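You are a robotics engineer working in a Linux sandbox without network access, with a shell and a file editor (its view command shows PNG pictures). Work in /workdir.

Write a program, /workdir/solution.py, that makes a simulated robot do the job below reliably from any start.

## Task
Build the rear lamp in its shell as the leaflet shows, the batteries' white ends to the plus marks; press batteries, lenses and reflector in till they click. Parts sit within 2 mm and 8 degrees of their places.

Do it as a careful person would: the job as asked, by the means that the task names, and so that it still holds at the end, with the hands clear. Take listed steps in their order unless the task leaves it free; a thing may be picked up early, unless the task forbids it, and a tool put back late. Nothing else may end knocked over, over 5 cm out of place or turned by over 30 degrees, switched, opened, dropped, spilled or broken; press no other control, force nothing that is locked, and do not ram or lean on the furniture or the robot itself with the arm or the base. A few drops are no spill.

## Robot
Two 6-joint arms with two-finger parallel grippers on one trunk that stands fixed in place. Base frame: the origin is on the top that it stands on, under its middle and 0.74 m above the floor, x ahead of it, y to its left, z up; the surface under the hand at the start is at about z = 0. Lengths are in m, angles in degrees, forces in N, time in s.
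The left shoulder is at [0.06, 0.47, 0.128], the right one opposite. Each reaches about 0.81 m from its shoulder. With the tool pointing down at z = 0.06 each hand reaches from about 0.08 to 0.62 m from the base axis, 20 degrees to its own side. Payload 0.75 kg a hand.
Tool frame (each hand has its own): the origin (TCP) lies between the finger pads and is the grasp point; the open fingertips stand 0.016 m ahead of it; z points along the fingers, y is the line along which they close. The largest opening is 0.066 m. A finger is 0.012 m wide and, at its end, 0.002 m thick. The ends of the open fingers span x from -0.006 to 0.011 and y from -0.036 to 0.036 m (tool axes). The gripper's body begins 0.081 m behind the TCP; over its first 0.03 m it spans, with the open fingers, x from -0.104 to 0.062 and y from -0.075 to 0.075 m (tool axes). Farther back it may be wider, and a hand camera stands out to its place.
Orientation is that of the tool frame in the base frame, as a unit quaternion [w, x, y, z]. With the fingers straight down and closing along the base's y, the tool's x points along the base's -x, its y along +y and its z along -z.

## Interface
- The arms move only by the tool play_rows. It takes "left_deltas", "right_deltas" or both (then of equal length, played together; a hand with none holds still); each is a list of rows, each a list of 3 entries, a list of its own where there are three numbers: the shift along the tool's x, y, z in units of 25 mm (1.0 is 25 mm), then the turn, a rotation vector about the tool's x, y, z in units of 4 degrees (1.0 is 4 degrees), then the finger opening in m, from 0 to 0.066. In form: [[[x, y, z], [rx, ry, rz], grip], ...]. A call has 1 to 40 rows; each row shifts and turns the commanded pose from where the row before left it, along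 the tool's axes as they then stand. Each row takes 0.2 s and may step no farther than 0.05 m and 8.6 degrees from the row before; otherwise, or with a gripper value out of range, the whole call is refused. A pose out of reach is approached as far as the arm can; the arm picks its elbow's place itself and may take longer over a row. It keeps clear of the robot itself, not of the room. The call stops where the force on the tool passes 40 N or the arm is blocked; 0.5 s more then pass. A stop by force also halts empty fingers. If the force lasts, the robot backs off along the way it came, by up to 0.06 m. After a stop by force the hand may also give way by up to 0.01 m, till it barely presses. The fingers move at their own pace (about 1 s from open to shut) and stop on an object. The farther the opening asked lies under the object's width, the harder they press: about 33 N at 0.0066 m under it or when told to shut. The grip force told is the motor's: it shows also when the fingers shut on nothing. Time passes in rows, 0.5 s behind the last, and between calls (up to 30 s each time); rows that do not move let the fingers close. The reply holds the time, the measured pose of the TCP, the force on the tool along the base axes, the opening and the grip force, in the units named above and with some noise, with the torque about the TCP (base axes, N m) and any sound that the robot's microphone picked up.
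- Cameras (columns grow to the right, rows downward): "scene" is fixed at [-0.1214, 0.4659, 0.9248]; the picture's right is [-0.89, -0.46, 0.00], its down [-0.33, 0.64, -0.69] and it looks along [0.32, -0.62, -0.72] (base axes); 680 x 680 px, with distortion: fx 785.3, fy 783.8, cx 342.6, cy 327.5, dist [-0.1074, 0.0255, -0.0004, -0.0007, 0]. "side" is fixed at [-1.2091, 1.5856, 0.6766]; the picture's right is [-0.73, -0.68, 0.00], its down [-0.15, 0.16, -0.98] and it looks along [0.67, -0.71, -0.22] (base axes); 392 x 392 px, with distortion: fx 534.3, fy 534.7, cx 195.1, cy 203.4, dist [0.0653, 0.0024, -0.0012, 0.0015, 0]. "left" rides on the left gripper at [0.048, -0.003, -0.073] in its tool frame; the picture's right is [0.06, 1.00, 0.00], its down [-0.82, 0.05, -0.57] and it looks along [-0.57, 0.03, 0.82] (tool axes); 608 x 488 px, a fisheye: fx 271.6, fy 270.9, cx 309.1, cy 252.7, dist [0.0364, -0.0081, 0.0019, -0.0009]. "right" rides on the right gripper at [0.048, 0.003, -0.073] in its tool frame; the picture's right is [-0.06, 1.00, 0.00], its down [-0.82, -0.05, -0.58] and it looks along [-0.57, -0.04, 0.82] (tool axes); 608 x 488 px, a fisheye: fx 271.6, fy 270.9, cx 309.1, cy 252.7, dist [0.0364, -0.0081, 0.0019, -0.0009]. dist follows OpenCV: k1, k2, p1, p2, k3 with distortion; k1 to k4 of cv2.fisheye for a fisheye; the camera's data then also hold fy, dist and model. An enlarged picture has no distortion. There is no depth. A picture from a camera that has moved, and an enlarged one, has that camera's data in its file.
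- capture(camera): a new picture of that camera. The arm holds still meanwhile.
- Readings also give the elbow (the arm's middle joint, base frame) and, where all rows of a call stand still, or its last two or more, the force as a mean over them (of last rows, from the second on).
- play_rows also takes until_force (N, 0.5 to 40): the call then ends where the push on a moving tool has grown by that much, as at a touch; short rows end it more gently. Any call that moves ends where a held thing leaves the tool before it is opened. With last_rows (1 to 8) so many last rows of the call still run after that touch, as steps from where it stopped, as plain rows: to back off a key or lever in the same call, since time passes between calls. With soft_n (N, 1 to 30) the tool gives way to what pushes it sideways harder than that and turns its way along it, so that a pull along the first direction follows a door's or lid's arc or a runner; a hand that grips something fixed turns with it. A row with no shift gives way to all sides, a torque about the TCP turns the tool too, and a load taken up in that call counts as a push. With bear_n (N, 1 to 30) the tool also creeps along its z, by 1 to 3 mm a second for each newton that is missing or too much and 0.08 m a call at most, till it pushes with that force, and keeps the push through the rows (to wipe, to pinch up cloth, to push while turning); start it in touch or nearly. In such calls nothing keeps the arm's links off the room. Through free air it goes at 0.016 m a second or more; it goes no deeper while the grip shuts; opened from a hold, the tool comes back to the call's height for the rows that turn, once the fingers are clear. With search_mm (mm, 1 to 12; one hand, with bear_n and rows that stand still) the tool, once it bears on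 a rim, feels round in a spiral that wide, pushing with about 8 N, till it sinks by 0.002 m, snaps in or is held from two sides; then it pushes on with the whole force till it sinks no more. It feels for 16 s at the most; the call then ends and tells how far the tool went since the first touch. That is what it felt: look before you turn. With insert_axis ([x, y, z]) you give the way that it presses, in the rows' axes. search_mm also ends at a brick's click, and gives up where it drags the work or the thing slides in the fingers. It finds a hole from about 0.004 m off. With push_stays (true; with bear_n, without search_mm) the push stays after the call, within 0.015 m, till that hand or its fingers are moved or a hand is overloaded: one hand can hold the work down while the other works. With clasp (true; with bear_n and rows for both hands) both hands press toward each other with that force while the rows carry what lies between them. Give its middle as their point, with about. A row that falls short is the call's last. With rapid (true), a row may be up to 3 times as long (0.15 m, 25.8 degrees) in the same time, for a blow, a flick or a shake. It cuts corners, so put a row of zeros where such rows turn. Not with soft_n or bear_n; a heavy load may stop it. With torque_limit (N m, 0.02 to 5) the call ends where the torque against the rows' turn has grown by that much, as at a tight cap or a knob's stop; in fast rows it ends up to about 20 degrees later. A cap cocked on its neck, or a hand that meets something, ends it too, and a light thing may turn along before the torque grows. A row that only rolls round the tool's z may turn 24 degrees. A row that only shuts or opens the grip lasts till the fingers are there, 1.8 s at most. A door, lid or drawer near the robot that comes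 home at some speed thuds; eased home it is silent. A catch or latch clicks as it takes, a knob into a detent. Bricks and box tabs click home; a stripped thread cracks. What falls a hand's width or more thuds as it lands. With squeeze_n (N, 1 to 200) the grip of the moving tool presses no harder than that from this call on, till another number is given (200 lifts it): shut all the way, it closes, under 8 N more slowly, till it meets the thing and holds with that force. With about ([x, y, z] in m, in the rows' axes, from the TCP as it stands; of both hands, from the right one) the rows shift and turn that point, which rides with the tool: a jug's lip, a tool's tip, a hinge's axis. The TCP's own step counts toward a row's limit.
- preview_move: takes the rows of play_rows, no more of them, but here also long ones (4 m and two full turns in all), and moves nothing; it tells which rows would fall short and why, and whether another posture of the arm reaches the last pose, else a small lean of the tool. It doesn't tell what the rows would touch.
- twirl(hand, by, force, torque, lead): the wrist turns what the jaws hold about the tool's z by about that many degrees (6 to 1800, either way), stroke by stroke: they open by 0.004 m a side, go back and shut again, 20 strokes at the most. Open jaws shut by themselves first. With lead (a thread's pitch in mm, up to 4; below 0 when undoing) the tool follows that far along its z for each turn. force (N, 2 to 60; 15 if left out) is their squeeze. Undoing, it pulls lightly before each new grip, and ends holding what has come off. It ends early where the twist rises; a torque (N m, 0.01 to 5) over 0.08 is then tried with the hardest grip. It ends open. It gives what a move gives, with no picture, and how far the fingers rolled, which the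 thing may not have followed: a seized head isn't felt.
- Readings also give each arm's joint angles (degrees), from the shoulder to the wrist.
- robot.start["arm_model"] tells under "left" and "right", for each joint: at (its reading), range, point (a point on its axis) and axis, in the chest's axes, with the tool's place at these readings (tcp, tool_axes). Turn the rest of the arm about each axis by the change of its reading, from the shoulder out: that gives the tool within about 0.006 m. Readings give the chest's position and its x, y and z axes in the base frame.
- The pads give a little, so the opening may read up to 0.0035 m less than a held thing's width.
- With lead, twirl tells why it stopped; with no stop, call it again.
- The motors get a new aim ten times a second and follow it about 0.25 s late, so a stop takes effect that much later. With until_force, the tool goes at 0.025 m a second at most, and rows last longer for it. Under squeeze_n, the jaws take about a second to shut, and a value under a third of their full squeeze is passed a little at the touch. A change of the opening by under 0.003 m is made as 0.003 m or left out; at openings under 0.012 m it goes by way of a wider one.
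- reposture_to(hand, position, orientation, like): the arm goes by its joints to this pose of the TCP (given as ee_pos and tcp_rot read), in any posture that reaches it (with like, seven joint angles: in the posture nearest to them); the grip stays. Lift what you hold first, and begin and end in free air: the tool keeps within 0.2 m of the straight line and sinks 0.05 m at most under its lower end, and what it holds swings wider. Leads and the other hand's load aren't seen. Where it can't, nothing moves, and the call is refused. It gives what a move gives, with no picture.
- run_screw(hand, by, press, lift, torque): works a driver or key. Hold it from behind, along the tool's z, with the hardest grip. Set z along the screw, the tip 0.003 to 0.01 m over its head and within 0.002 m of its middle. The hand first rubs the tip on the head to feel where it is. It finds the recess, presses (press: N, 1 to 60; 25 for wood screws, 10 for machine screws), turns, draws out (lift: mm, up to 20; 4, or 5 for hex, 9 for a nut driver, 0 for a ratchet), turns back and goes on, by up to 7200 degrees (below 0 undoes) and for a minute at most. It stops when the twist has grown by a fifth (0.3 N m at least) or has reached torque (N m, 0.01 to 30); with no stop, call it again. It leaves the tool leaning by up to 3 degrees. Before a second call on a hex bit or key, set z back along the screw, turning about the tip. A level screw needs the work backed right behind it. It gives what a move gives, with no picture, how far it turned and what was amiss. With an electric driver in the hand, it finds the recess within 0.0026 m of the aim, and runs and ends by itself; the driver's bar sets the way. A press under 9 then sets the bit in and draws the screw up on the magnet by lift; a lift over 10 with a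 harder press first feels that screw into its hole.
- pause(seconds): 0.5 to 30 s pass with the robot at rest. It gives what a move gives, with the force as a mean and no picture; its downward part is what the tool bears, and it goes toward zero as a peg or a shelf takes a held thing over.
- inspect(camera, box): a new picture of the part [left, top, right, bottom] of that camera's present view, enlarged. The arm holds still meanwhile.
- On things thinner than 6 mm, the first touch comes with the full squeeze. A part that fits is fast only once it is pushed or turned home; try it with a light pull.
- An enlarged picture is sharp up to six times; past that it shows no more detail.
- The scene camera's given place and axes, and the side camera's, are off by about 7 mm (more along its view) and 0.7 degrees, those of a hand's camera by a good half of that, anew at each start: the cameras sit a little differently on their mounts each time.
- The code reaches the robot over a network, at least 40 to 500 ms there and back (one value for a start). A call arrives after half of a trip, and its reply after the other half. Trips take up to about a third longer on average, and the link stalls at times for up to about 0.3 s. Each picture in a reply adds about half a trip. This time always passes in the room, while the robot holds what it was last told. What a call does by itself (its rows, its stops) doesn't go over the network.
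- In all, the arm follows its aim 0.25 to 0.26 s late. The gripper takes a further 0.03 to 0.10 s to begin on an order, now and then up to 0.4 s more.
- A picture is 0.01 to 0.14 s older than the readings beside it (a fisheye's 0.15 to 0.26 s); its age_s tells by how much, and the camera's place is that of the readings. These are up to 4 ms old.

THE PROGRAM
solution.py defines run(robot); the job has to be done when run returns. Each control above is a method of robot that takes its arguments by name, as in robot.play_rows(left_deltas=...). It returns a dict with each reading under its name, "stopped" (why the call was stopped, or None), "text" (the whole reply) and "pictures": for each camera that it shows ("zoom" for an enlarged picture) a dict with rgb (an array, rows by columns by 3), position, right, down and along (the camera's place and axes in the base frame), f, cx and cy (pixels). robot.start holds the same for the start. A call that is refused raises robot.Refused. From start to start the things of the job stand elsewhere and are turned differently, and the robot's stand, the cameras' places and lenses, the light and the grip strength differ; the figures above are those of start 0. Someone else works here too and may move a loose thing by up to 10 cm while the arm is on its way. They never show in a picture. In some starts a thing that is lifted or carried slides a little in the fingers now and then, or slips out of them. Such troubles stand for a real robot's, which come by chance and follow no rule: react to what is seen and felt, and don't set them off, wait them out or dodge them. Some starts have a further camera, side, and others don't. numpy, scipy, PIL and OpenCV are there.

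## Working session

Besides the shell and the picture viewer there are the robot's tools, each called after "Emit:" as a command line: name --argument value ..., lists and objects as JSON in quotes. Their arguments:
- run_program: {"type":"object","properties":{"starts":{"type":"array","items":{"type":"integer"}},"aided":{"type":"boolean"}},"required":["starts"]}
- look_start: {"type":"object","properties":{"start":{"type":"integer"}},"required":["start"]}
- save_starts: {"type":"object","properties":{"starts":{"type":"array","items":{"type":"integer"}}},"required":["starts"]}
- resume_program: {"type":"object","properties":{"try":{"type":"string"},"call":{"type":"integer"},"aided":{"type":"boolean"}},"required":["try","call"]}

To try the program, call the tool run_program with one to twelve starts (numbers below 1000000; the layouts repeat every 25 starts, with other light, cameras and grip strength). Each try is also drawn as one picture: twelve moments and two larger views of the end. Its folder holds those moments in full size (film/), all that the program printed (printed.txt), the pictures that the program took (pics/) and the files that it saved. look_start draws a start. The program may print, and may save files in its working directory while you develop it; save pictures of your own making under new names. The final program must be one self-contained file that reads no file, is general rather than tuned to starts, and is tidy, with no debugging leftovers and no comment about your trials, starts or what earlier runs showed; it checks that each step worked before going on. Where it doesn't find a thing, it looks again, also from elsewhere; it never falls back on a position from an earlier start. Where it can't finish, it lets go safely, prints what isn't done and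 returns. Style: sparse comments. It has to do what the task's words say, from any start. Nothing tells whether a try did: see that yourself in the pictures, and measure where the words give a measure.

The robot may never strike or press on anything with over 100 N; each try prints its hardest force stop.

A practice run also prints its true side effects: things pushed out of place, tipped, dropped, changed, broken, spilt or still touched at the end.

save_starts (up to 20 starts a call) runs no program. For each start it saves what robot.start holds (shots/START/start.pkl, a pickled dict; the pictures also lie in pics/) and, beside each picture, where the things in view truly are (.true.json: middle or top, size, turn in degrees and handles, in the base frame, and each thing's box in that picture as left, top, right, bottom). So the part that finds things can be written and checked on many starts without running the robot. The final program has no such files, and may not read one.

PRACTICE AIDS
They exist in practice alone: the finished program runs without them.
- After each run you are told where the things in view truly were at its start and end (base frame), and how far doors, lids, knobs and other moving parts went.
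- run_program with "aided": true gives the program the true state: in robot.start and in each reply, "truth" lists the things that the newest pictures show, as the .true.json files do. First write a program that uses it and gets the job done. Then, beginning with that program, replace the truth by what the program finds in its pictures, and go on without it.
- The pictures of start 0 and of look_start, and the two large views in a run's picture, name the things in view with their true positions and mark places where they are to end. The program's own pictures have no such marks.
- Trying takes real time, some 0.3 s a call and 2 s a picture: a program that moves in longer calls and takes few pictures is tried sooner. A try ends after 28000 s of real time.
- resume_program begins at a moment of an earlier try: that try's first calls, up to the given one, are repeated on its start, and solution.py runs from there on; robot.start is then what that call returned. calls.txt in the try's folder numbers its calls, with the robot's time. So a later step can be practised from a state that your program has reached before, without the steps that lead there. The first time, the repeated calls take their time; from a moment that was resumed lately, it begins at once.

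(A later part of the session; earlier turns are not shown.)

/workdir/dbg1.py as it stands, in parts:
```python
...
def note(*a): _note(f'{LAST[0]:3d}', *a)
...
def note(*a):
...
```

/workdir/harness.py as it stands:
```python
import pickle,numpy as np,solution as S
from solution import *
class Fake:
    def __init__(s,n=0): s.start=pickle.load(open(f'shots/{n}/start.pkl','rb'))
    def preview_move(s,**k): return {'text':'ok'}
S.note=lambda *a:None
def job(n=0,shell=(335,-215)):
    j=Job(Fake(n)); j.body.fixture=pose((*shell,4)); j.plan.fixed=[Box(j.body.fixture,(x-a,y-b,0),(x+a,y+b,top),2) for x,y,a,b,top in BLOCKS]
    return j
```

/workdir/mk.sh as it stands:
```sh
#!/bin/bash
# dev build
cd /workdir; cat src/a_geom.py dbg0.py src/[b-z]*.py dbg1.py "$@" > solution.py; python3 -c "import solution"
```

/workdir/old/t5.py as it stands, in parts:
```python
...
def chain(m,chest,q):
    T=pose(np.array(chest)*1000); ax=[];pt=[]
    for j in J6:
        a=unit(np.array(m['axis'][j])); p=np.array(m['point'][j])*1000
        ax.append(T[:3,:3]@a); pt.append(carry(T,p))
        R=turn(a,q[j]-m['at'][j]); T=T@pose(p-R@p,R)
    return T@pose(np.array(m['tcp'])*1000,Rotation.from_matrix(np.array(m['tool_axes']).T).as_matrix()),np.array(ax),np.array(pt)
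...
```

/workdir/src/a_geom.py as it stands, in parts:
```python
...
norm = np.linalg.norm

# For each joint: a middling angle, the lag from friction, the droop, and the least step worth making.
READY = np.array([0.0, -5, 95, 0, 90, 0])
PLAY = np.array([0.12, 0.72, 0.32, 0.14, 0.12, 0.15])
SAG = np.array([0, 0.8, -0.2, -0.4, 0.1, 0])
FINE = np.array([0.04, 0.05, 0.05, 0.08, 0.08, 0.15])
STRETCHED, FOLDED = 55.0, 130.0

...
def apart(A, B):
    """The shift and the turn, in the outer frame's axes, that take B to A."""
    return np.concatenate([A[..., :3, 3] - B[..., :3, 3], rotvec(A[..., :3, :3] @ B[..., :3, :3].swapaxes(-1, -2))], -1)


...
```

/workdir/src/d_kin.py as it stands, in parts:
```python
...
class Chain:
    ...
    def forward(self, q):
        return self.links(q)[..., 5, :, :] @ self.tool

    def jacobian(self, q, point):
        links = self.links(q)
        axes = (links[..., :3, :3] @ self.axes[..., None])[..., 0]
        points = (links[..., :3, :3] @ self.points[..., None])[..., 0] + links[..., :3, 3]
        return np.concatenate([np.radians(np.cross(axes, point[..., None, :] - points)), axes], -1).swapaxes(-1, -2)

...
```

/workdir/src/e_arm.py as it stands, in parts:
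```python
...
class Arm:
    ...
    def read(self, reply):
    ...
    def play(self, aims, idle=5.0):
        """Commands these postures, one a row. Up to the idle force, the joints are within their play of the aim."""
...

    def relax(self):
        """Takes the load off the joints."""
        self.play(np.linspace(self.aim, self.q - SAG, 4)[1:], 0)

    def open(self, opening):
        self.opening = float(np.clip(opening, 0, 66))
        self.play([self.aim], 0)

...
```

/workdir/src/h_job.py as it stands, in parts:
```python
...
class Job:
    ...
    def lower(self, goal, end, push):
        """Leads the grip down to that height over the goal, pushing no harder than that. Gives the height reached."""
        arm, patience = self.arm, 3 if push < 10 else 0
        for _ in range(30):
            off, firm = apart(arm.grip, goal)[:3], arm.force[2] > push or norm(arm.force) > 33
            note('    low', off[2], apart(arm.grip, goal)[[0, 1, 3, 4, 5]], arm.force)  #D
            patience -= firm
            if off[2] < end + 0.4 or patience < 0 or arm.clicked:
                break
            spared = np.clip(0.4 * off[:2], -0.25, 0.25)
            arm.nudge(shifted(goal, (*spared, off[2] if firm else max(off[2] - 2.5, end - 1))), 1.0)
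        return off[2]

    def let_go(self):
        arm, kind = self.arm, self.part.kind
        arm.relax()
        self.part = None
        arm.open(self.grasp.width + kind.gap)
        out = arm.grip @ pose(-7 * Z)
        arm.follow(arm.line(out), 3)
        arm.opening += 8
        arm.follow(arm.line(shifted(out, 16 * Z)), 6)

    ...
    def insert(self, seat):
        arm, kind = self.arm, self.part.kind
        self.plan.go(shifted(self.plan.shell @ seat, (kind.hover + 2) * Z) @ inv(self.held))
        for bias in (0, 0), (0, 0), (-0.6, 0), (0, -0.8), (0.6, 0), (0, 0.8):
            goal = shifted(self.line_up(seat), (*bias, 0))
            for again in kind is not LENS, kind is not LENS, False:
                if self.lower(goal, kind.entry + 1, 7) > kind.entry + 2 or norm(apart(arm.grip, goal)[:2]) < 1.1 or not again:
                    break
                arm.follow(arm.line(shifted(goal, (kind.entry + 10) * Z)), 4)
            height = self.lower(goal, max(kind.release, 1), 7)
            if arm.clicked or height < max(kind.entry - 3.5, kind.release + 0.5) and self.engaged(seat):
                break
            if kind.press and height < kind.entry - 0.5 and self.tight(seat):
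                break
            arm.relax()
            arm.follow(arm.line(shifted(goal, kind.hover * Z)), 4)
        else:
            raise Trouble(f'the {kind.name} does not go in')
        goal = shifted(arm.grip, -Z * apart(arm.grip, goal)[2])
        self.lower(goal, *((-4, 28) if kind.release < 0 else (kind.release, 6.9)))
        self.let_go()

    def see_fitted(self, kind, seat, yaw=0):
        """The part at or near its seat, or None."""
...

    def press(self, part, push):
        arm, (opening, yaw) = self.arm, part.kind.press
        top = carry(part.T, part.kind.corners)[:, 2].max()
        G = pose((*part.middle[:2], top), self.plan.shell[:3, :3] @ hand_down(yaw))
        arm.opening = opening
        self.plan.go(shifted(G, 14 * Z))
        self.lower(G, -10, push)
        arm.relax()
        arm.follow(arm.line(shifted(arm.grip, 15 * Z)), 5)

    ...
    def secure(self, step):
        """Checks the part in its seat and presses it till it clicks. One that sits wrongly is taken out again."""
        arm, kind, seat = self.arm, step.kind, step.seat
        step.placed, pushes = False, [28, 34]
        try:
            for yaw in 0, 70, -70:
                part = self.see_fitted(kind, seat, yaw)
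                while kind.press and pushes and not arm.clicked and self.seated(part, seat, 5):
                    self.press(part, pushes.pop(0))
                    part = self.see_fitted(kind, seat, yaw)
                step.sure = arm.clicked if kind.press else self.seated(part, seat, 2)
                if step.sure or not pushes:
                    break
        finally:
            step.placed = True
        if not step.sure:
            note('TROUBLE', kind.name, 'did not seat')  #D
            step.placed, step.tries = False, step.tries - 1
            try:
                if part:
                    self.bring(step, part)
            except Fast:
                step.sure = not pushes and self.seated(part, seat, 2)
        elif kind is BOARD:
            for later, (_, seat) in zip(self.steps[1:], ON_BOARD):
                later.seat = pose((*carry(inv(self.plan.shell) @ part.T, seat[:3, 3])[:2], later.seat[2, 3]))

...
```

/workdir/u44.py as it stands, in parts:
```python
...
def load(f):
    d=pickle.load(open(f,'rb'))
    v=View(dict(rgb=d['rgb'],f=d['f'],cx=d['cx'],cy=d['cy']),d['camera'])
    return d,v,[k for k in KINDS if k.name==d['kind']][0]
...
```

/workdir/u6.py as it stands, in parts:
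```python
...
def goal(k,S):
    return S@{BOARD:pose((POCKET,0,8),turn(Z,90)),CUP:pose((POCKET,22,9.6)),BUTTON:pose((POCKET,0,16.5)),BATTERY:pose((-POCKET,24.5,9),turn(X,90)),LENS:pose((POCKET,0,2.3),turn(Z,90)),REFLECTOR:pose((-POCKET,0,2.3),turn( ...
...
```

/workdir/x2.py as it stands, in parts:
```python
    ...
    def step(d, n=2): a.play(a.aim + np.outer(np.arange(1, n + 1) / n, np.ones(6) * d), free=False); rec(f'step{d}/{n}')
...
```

```bash
cd /workdir && cat > u49.py <<'E'
import glob,pickle,numpy as np
from harness import *
j=job(); ch=j.arm.chain
for sgn in (1,):
  A=[];B=[]
  for f in sorted(glob.glob('runs/04*/kin.npy')+glob.glob('runs/039*/kin.npy')):
    K=np.load(f)
    q,aim,F,M=K[:,:6],K[:,6:12],K[:,12:15],K[:,15:18]
    T=ch.forward(q); J=ch.jacobian(q,T[:,:3,3])
    tau=-(np.einsum('nij,ni->nj',J[:,:3],F)*57.3/1000+sgn*np.einsum('nij,ni->nj',J[:,3:],M))
    d=aim-q; ok=(F[1:,2]>9)&(F[:-1,2]>9)&(abs(d+SAG).max(1)>0.01)[1:]
    A.append(np.diff(d,axis=0)[ok]);B.append(np.diff(tau,axis=0)[ok])
    if '042_start69' in f:
        for i in np.where(F[:,2]>9)[0][-40:-10]: print(i,(d[i]+SAG).round(2),tau[i].round(2),F[i],M[i])
  A=np.concatenate(A);B=np.concatenate(B)
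  for k in range(6):
    p=np.polyfit(A[:,k],B[:,k],1); print('   ',k,p.round(3),'resid',np.std(B[:,k]-np.polyval(p,A[:,k])).round(3),'sd d',A[:,k].std().round(2),'mean',A[:,k].mean().round(2))
E
python3 u49.py
```

```text
224 [ 0.16  2.33  0.46  0.08 -1.04 -0.29] [ 0.66  8.91  2.19  0.14 -2.76 -0.02] [-7.5 -8.9 26.5] [-0.15  0.45 -0.03]
225 [ 0.17  2.57  0.53  0.06 -1.23 -0.28] [ 0.37 10.24  2.34  0.01 -3.33 -0.04] [-9.7 -9.8 30.7] [-0.24  0.53 -0.05]
238 [ 0.19  1.33  0.33 -0.19 -0.54 -0.08] [-0.05  5.73  2.3  -0.13 -1.27 -0.01] [-3.4 -2.8 16.7] [-0.15  0.38 -0.02]
239 [ 0.2   1.61  0.33 -0.19 -0.76 -0.08] [-0.57  7.3   2.82 -0.42 -1.64 -0.06] [-5.6 -2.8 21.2] [-0.16  0.43 -0.07]
240 [ 0.19  1.89  0.34 -0.19 -0.97 -0.08] [-0.09  7.04  0.22 -0.13 -2.86  0.03] [-10.9  -9.6  21.1] [0.15 0.07 0.03]
241 [ 0.19  2.17  0.36 -0.19 -1.22 -0.08] [-0.33  8.64  1.17 -0.2  -3.3   0.03] [-11.2  -9.   26.4] [-0.19  0.39  0.02]
242 [ 0.19  2.45  0.37 -0.19 -1.41 -0.08] [-0.24  9.83  1.76 -0.2  -3.52  0.03] [-11.4  -9.5  29.9] [-0.23  0.53  0.02]
266 [-0.08  0.89  0.33 -0.22  0.39  0.15] [-0.27  2.78  2.38 -0.12 -0.    0.  ] [0.5 1.2 9.6] [-0.06  0.16  0.  ]
298 [-0.14  1.21  0.52 -0.09 -0.41 -0.11] [-0.02  3.99  1.49 -0.14 -0.84  0.07] [-2.4 -2.4 11.5] [0.07 0.3  0.07]
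299 [-0.13  1.45  0.6  -0.11 -0.59 -0.1 ] [-0.23  4.84  1.72 -0.15 -1.24  0.08] [-3.3 -2.5 14.5] [-0.17  0.43  0.07]
300 [-0.14  1.69  0.66 -0.12 -0.72 -0.1 ] [-0.06  7.35  3.7  -0.11 -1.04  0.03] [-2.2 -1.9 20.8] [-0.2   0.47  0.02]
301 [-0.11  1.93  0.71 -0.19 -0.82 -0.08] [ 0.31  6.79  1.44  0.13 -2.01  0.03] [-6.4 -7.1 20. ] [-0.04  0.13  0.03]
302 [-0.17  2.11  0.75 -0.08 -0.98 -0.21] [-0.15  8.11  2.65 -0.24 -2.02  0.01] [-6.1 -5.1 23.9] [-0.12  0.5   0.  ]
326 [ 0.4   1.19  0.34 -0.44 -0.58  0.18] [ 0.53  3.4   2.06 -0.16 -0.71  0.02] [ 1.6 -0.9 11.1] [-0.01  0.05  0.03]
327 [ 0.45  1.16 -0.31 -0.55 -0.59  0.4 ] [ 0.04  2.09 -0.28 -0.25 -1.81 -0.01] [-2.4 -3.4  9.3] [-0.08  0.43  0.02]
328 [ 0.46  1.15 -0.33 -0.57 -0.49  0.55] [ 0.56  2.81  1.25 -0.31 -1.24  0.04] [ 1.  -1.8 10.6] [0.   0.52 0.03]
354 [ 0.12  0.7   0.58  0.11 -0.39 -0.23] [ 0.46  4.39  2.97  0.33 -0.16 -0.01] [ 1.1 -0.6 12.4] [-0.26  0.06 -0.01]
367 [ 0.11  0.96  0.48 -0.13 -0.14 -0.19] [ 0.17  3.81  3.57 -0.01  0.35 -0.06] [ 2.7  2.3 10.5] [-0.2   0.3  -0.07]
368 [ 0.08  1.3   0.46 -0.04 -0.09 -0.18] [-0.12  4.65  2.63 -0.08 -0.48 -0.09] [-1.5 -0.7 13.4] [-0.14  0.1  -0.09]
369 [ 0.08  1.65  0.43 -0.04 -0.04 -0.18] [ 0.4   5.37  2.49  0.14 -1.1  -0.1 ] [-1.8 -2.9 16.5] [-0.33  0.29 -0.11]
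370 [-0.02  1.98  0.44  0.16 -0.03 -0.42] [ 0.36  6.66  2.25 -0.03 -1.6  -0.09] [-4.6 -5.6 20.1] [ 0.01  0.24 -0.09]
371 [-0.08  2.3   0.45  0.19 -0.03 -0.53] [ 0.05  7.49  2.71  0.06 -1.72 -0.04] [-5.3 -5.3 22.6] [-0.19  0.13 -0.04]
372 [-0.07  2.39  0.55  0.22 -0.19 -0.66] [ 0.19  7.51  2.19 -0.08 -1.76 -0.04] [-6.5 -7.  22.1] [ 0.25  0.02 -0.04]
397 [ 0.22  0.53  0.68 -0.08 -0.48  0.54] [0.32 5.25 4.22 0.06 1.05 0.03] [4.2 4.4 9.1] [-0.03  0.2   0.02]
401 [ 0.32  0.9   0.55  0.08 -0.3   0.29] [0.15 4.97 3.07 0.08 0.18 0.04] [1.5 1.4 9.5] [-0.15  0.16  0.03]
404 [ 0.51  1.4  -0.32  0.06  0.39  0.31] [ 0.68  4.34  1.95  0.29 -0.52  0.04] [ 0.4 -1.7  9.1] [-0.23  0.18  0.03]
456 [ 0.26  0.96 -0.43 -0.45 -0.34  0.52] [-0.12  2.32 -1.33  0.28 -1.62 -0.01] [-8.4 -4.8 10.4] [-0.01 -0.13 -0.13]
458 [-0.07  0.85  0.17 -0.23 -0.27  0.14] [ 0.41  3.57  1.09 -0.27 -1.22  0.06] [-3.5 -4.1 13.3] [-0.07 -0.03  0.05]
460 [ 0.17  0.87 -0.43 -0.63  0.18  0.56] [-0.41  2.3  -0.35 -0.13 -1.37 -0.03] [-5.8 -2.   9.4] [-0.01 -0.1  -0.12]
461 [ 0.18  0.83 -0.4  -0.61  0.14  0.56] [ 0.08  2.27 -0.59 -0.01 -1.27 -0.08] [-6.1 -3.8  9.5] [ 0.02 -0.09 -0.18]
    0 [ 0.61 -0.  ] resid 0.312 sd d 0.1 mean -0.0
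    1 [1.65 0.58] resid 0.963 sd d 0.11 mean 0.23
    2 [4.26 0.08] resid 1.111 sd d 0.23 mean 0.03
    3 [0.13 0.01] resid 0.16 sd d 0.15 mean 0.01
    4 [ 0.28 -0.29] resid 0.561 sd d 0.22 mean -0.09
    5 [ 0.04 -0.  ] resid 0.051 sd d 0.19 mean -0.01
```

```bash
cd /workdir && python3 - <<'E'
def sub(f, a, b):
    s = open(f).read(); assert s.count(a) == 1, (f, a, s.count(a)); open(f, 'w').write(s.replace(a, b))
sub('src/a_geom.py','''# For each joint: a middling angle, the lag from friction, the droop, and the least step worth making.
''','''# For each joint: a middling angle, the lag from friction, the droop, the least step worth making, and N m a degree.
''')
sub('src/a_geom.py','''STRETCHED, FOLDED''','''STIFFNESS = np.array([3, 4, 4, 2, 2.6, 1])
STRETCHED, FOLDED''')
sub('src/e_arm.py','''    def relax(self):
''','''    def bear(self, force):
        """Pushes straight down with about that force: each joint is aimed past where it stands by its share of the load."""
        load = -force * np.degrees(self.chain.jacobian(self.q, self.tool[:3, 3])[2]) / 1000
        lead = load / STIFFNESS + PLAY * np.clip(load, -1, 1)
        self.play(np.linspace(self.aim, self.q - SAG + lead, 4)[1:], 0)

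    def relax(self):
''')
f='src/h_job.py'
sub(f,''' or norm(arm.force) > 33
''','''
''')
sub(f,'''    def let_go(self):
''','''    def push(self, goal, end):
        """Presses a part straight down, harder and harder, till it clicks or the grip is at that height over the goal."""
        arm = self.arm
        self.lower(goal, end, 10)
        for force in range(12, 45, 4):
            if arm.clicked or norm(arm.force) > 33.5 or apart(arm.grip, goal)[2] < end + 0.4:
                break
            arm.bear(force)
            note('    bear', force, apart(arm.grip, goal), arm.force)  #D

    def let_go(self):
''')
sub(f,'''        self.lower(goal, *((-4, 28) if kind.release < 0 else (kind.release, 6.9)))
''','''        if kind.release < 0:
            self.push(goal, -4)
        else:
            self.lower(goal, kind.release, 7)
''')
sub(f,'''    def press(self, part, push):''','''    def press(self, part):''')
sub(f,'''        self.lower(G, -10, push)
''','''        self.push(G, -10)
''')
sub(f,'''        step.placed, pushes = False, [28, 34]
''','''        step.placed, pushes = False, 2
''')
sub(f,'''                    self.press(part, pushes.pop(0))
                    part = self.see_fitted(kind, seat, yaw)
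''','''                    self.press(part)
                    part, pushes = self.see_fitted(kind, seat, yaw), pushes - 1
''')
E
./mk.sh
```

```text
(no output)
```

Emit:
run_program --starts '[65,69]' --aided true

```text
start 65: the program ran to its end; ended at 1170 s after 559 calls; force stops 0; side effects: none; picture: runs/043_start65/film.png
truly, at the start (base frame, m): circuit board middle [0.25, -0.26, 0.01], turned 108.0 degrees; mirror cup middle [0.273, -0.01, 0.009], turned -109.0 degrees; mirror cup middle [0.237, -0.007, 0.009], turned -169.0 degrees; lamp button middle [0.148, -0.284, 0.006], turned -151.0 degrees; battery middle [0.218, -0.355, 0.014], turned -90.0 degrees; side lens middle [0.421, -0.2, 0.007], turned -13.0 degrees; battery middle [0.263, -0.364, 0.014], turned -97.0 degrees; side lens middle [0.267, -0.114, 0.007], turned -178.0 degrees; lamp lens middle [0.455, -0.049, 0.015], turned 97.0 degrees; reflector middle [0.355, -0.356, 0.015], turned -156.0 degrees; new jockey wheel middle [0.238, 0.355, 0.015], turned -90.0 degrees; cage plate middle [0.44, 0.222, 0.014], turned -90.0 degrees; new jockey wheel middle [0.238, 0.27, 0.015], turned -90.0 degrees; leaflet middle [0.629, 0.25, 0.133], turned -90.0 degrees; thumb nut middle [0.277, 0.188, 0.013], turned -90.0 degrees; lamp shell middle [0.33, -0.21, 0.012], turned -90.0 degrees
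truly, at the end (base frame, m): circuit board middle [0.344, -0.209, 0.018], turned -90.0 degrees; mirror cup middle [0.345, -0.231, 0.019], turned -138.0 degrees; mirror cup middle [0.345, -0.187, 0.019], turned -21.0 degrees; lamp button middle [0.345, -0.209, 0.027], turned 89.0 degrees; battery middle [0.317, -0.234, 0.016], turned -90.0 degrees; side lens middle [0.33, -0.148, 0.018], turned 90.0 degrees; battery middle [0.317, -0.185, 0.017], turned -90.0 degrees; side lens middle [0.33, -0.271, 0.018], turned -90.0 degrees; lamp lens middle [0.344, -0.209, 0.018], turned 90.0 degrees; reflector middle [0.317, -0.209, 0.018], turned -90.0 degrees; lamp shell middle [0.33, -0.209, 0.012], turned -90.0 degrees; new jockey wheel middle [0.238, 0.355, 0.015], turned -90.0 degrees; leaflet middle [0.615, -0.292, 0.133], turned -88.0 degrees; cage plate middle [0.44, 0.222, 0.014], turned -90.0 degrees; new jockey wheel middle [0.238, 0.27, 0.015], turned -90.0 degrees; scrap tray middle [0.295, 0.082, 0.011], turned -90.0 degrees
The rear lamp is built.

start 69: the program ran to its end; ended at 1028 s after 839 calls; force stops 0; side effects: none; picture: runs/043_start69/film.png
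truly, at the start (base frame, m): circuit board middle [0.277, -0.034, 0.015], turned -30.0 degrees; mirror cup middle [0.122, -0.072, 0.005], turned 94.0 degrees; mirror cup middle [0.297, -0.32, 0.009], turned -87.0 degrees; lamp button middle [0.41, -0.377, 0.01], turned -91.0 degrees; battery middle [0.219, -0.335, 0.014], turned -90.0 degrees; side lens middle [0.082, -0.232, 0.003], turned -77.0 degrees; battery middle [0.317, -0.37, 0.009], turned -105.0 degrees; side lens middle [0.406, -0.116, 0.007], turned 135.0 degrees; lamp lens middle [0.112, -0.164, 0.011], turned -167.0 degrees; reflector middle [0.115, -0.32, 0.011], turned 133.0 degrees; new jockey wheel middle [0.238, 0.355, 0.015], turned -90.0 degrees; cage plate middle [0.44, 0.222, 0.014], turned -90.0 degrees; new jockey wheel middle [0.238, 0.27, 0.015], turned -90.0 degrees; leaflet middle [0.629, 0.25, 0.133], turned -90.0 degrees; leaflet middle [0.595, -0.306, 0.133], turned -94.0 degrees; folded orange t-shirt middle [0.122, -0.713, 0.052], turned -180.0 degrees
truly, at the end (base frame, m): circuit board middle [0.344, -0.21, 0.018], turned -90.0 degrees; mirror cup middle [0.344, -0.232, 0.019], turned 169.0 degrees; mirror cup middle [0.343, -0.188, 0.019], turned -117.0 degrees; lamp button middle [0.344, -0.21, 0.027], turned 59.0 degrees; battery middle [0.316, -0.185, 0.016], turned -90.0 degrees; side lens middle [0.33, -0.148, 0.018], turned 90.0 degrees; battery middle [0.316, -0.234, 0.017], turned -90.0 degrees; side lens middle [0.33, -0.271, 0.018], turned -89.0 degrees; lamp lens middle [0.344, -0.21, 0.018], turned -90.0 degrees; reflector middle [0.316, -0.21, 0.018], turned 90.0 degrees; lamp shell middle [0.33, -0.21, 0.012], turned -90.0 degrees; leaflet middle [0.595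, -0.306, 0.133], turned -94.0 degrees; scrap tray middle [0.295, 0.082, 0.011], turned -90.0 degrees; new jockey wheel middle [0.238, 0.355, 0.015], turned -90.0 degrees; worn jockey wheel middle [0.47, 0.053, 0.003], turned -90.0 degrees; cage plate middle [0.44, 0.222, 0.014], turned -90.0 degrees
The rear lamp is built.
```

```bash
cd /workdir && python3 lg.py 043 | sed 's/ pv!//g; s/ pv//g' | cut -c1-2000; for s in 65 69; do grep -B1 "bear\|snap" runs/043_start$s/log.txt | grep -v '^--' | cut -c1-130; done; grep "fingers 0" runs/043*/log.txt
```

```text
== 043_start65
........ ? |  19 circuit board c0.18 t1. o.77 w10.9.. e0.4. ? |  28 mirror cup c0.02 t0. o.80 w14.3.. e0.1.. ? |  39 mirror cup c0.02 t0. o.79 w14.0.. e0.1.. ? |  50 button c0.80 t15 o.84 w10.1.. e0.1.. ? |  61 battery c1.32 t16 o.64 w9.10.. e0.3 snap ? |  69 battery c3.19 t2. o.59 w9.10.... snap.... ? |  87 lamp lens c1.96 t5. o.70 w23.1.. e0.7 snap ? |  95 reflector c0.27 t1. o.71 w23.1.. e0.8. snap. ? ? | 106 side lens c6.21 t45 restage 0.09 4.95 o.78 w38.1 ? ? | 111 side lens c5.01 t44 o.77 w38.1.. e0.6. snap. ? ? | 124 side lens c6.68 t39 restage 0.03 4.88 o.69 w38.1 ? ? | 129 side lens c5.02 t45 o.75 w38.1.. e0.4. snap. END 1166.70.
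   shell [0.55 0.63 0.76] fitted [0.61 0.66 0.72] held [0.53 0.61 0.74] fingers ['0.92'] low 227
== 043_start69
........ ? |  19 circuit board c0.58 t5. o.77 w11.0.. e0.1. ? |  28 mirror cup c0.00 t0. o.70 w14.3.. e0.1.. ? |  39 mirror cup c0.03 t0. o.81 w13.6.. ODD [('cup', [12, 21, 20], 0)] e0.1 ODD [].. ? |  50 button c0.00 t0. o.76 w10.6.. e0.1 ODD [('butt', [12, -1, 15], 0)]. ODD []. ? |  61 battery c0.04 t1. o.63 w9.00.. snap ? ? |  69 battery c3.41 t13 o.58 w9.00.. e0.2 snap.... ? |  84 lamp lens c0.19 t1. o.62 w23.1.. e0.5 snap ? |  92 reflector cinf t17 restage 2.97 0.00 o.60 w23.1 ? |  96 reflector c0.09 t1. o.70 w23.1.. e0.3.. snap. ? ? | 107 side lens cinf t89 restage 0.07 5.01 o.77 w38.3 ? ? | 112 side lens c5.01 t44 o.72 w38.3.. e0.6. snap. ? | 124 side lens c6.40 t44 restage 0.32 5.07 o.73 w38.3 ? ? ? ? | 131 side lens c5.05 t44 o.67 w38.3.. e0.6. snap. END 1025.30.
   shell [0.55 0.6  0.75] fitted [0.65 0.66 0.7 ] held [0.55 0.6  0.72] fingers ['0.93'] low 228
 68     low 1.33 [0. 0. 0. 0. 0.] [1.8 0.7 8.3]
 68    REPLY ['heard: snap'] None
 79     low 1.51 [ 0.18  0.11  0.16 -0.19 -0.01] [-4.8 -5.   5.8]
 79    REPLY ['heard: snap'] None
 94     low 0.37 [ 0.65  0.49  0.16 -0.22 -0.02] [-1.4  0.6 13. ]
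 94     bear 12 [ 0.76  0.41  0.18  0.2  -0.27 -0.12] [ 0.8  0.7 18.9]
 94    REPLY ['heard: snap'] None
 94     bear 16 [ 0.45  0.28 -0.63  0.11 -0.19 -0.1 ] [ 3.3  2.7 22.7]
103     low -2.37 [ 0.88  0.63  0.26 -0.17 -0.1 ] [ 2.8  2.9 10.6]
103     bear 12 [ 0.91  0.54 -2.56  0.24 -0.27  0.  ] [ 1.1 -0.1 18. ]
103    REPLY ['heard: snap'] None
103     bear 16 [ 1.22  0.15 -3.37  0.21 -0.33  0.01] [ 1.6  1.8 23.2]
120     low -1.63 [ 0.79 -0.28  0.21 -0.16  0.22] [-2.6 -1.6  8.4]
120    REPLY ['heard: snap'] None
138     low -2.20 [-0.14  0.36  0.03 -0.19 -0.27] [-0.5  0.1 11. ]
138    REPLY ['heard: snap'] None
138     bear 12 [-0.44 -0.06 -3.4  -0.1  -0.17 -0.17] [ 2.8  3.4 18.5]
 67     low 2.52 [ 0.44 -0.04  0.02 -0.02 -0.11] [-3.3 -2.6  6.6]
 67    REPLY ['heard: snap'] None
 76     low 1.16 [0. 0. 0. 0. 0.] [-0.9 -0.2  7.5]
 76    REPLY ['heard: snap'] None
 91     low 0.53 [ 0.35  0.62  0.12 -0.11  0.01] [-1.9 -2.3 10.5]
 91     bear 12 [ 0.31  0.63  0.23  0.14 -0.04 -0.04] [ 0.5 -0.1 16.8]
 91    REPLY ['heard: snap'] None
 91     bear 16 [ 0.11  0.34 -0.66  0.08  0.02 -0.05] [ 1.3  0.4 21.5]
104     low -1.21 [ 0.36  0.29  0.08 -0.1   0.23] [-2.  -0.8 10.1]
104     bear 12 [ 0.4   0.29 -1.45  0.01 -0.18  0.08] [ 1.6  0.3 19.3]
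104     bear 16 [ 0.06  0.04 -1.72 -0.13 -0.04  0.19] [-1.9 -1.6 20.1]
104    REPLY ['heard: snap'] None
104     bear 20 [ 0.13  0.03 -2.43 -0.18  0.06 -0.03] [ 0.6 -0.4 23. ]
121     low -0.62 [ 0.77  0.22  0.16 -0.11 -0.01] [-1.7 -1.5 10.5]
121    REPLY ['heard: snap'] None
121     bear 12 [ 0.84  0.02 -1.6   0.16 -0.07  0.01] [ 0.9  0.9 18.5]
140     low -0.31 [ 0.84  0.66  0.24 -0.17  0.03] [-1.1 -2.2 12.2]
140    REPLY ['heard: snap'] None
140     bear 12 [ 0.72 -0.05 -1.51  0.12 -0.1   0.13] [ 0.5  0.7 17.3]
runs/043_start65/log.txt: 10 fingers 0.92 [  9.68  -3.76 -11.06   0.32   0.59  -0.39]
runs/043_start69/log.txt: 10 fingers 0.93 [ 0.26 -0.58 -1.86  0.09  0.32 -0.22]
```

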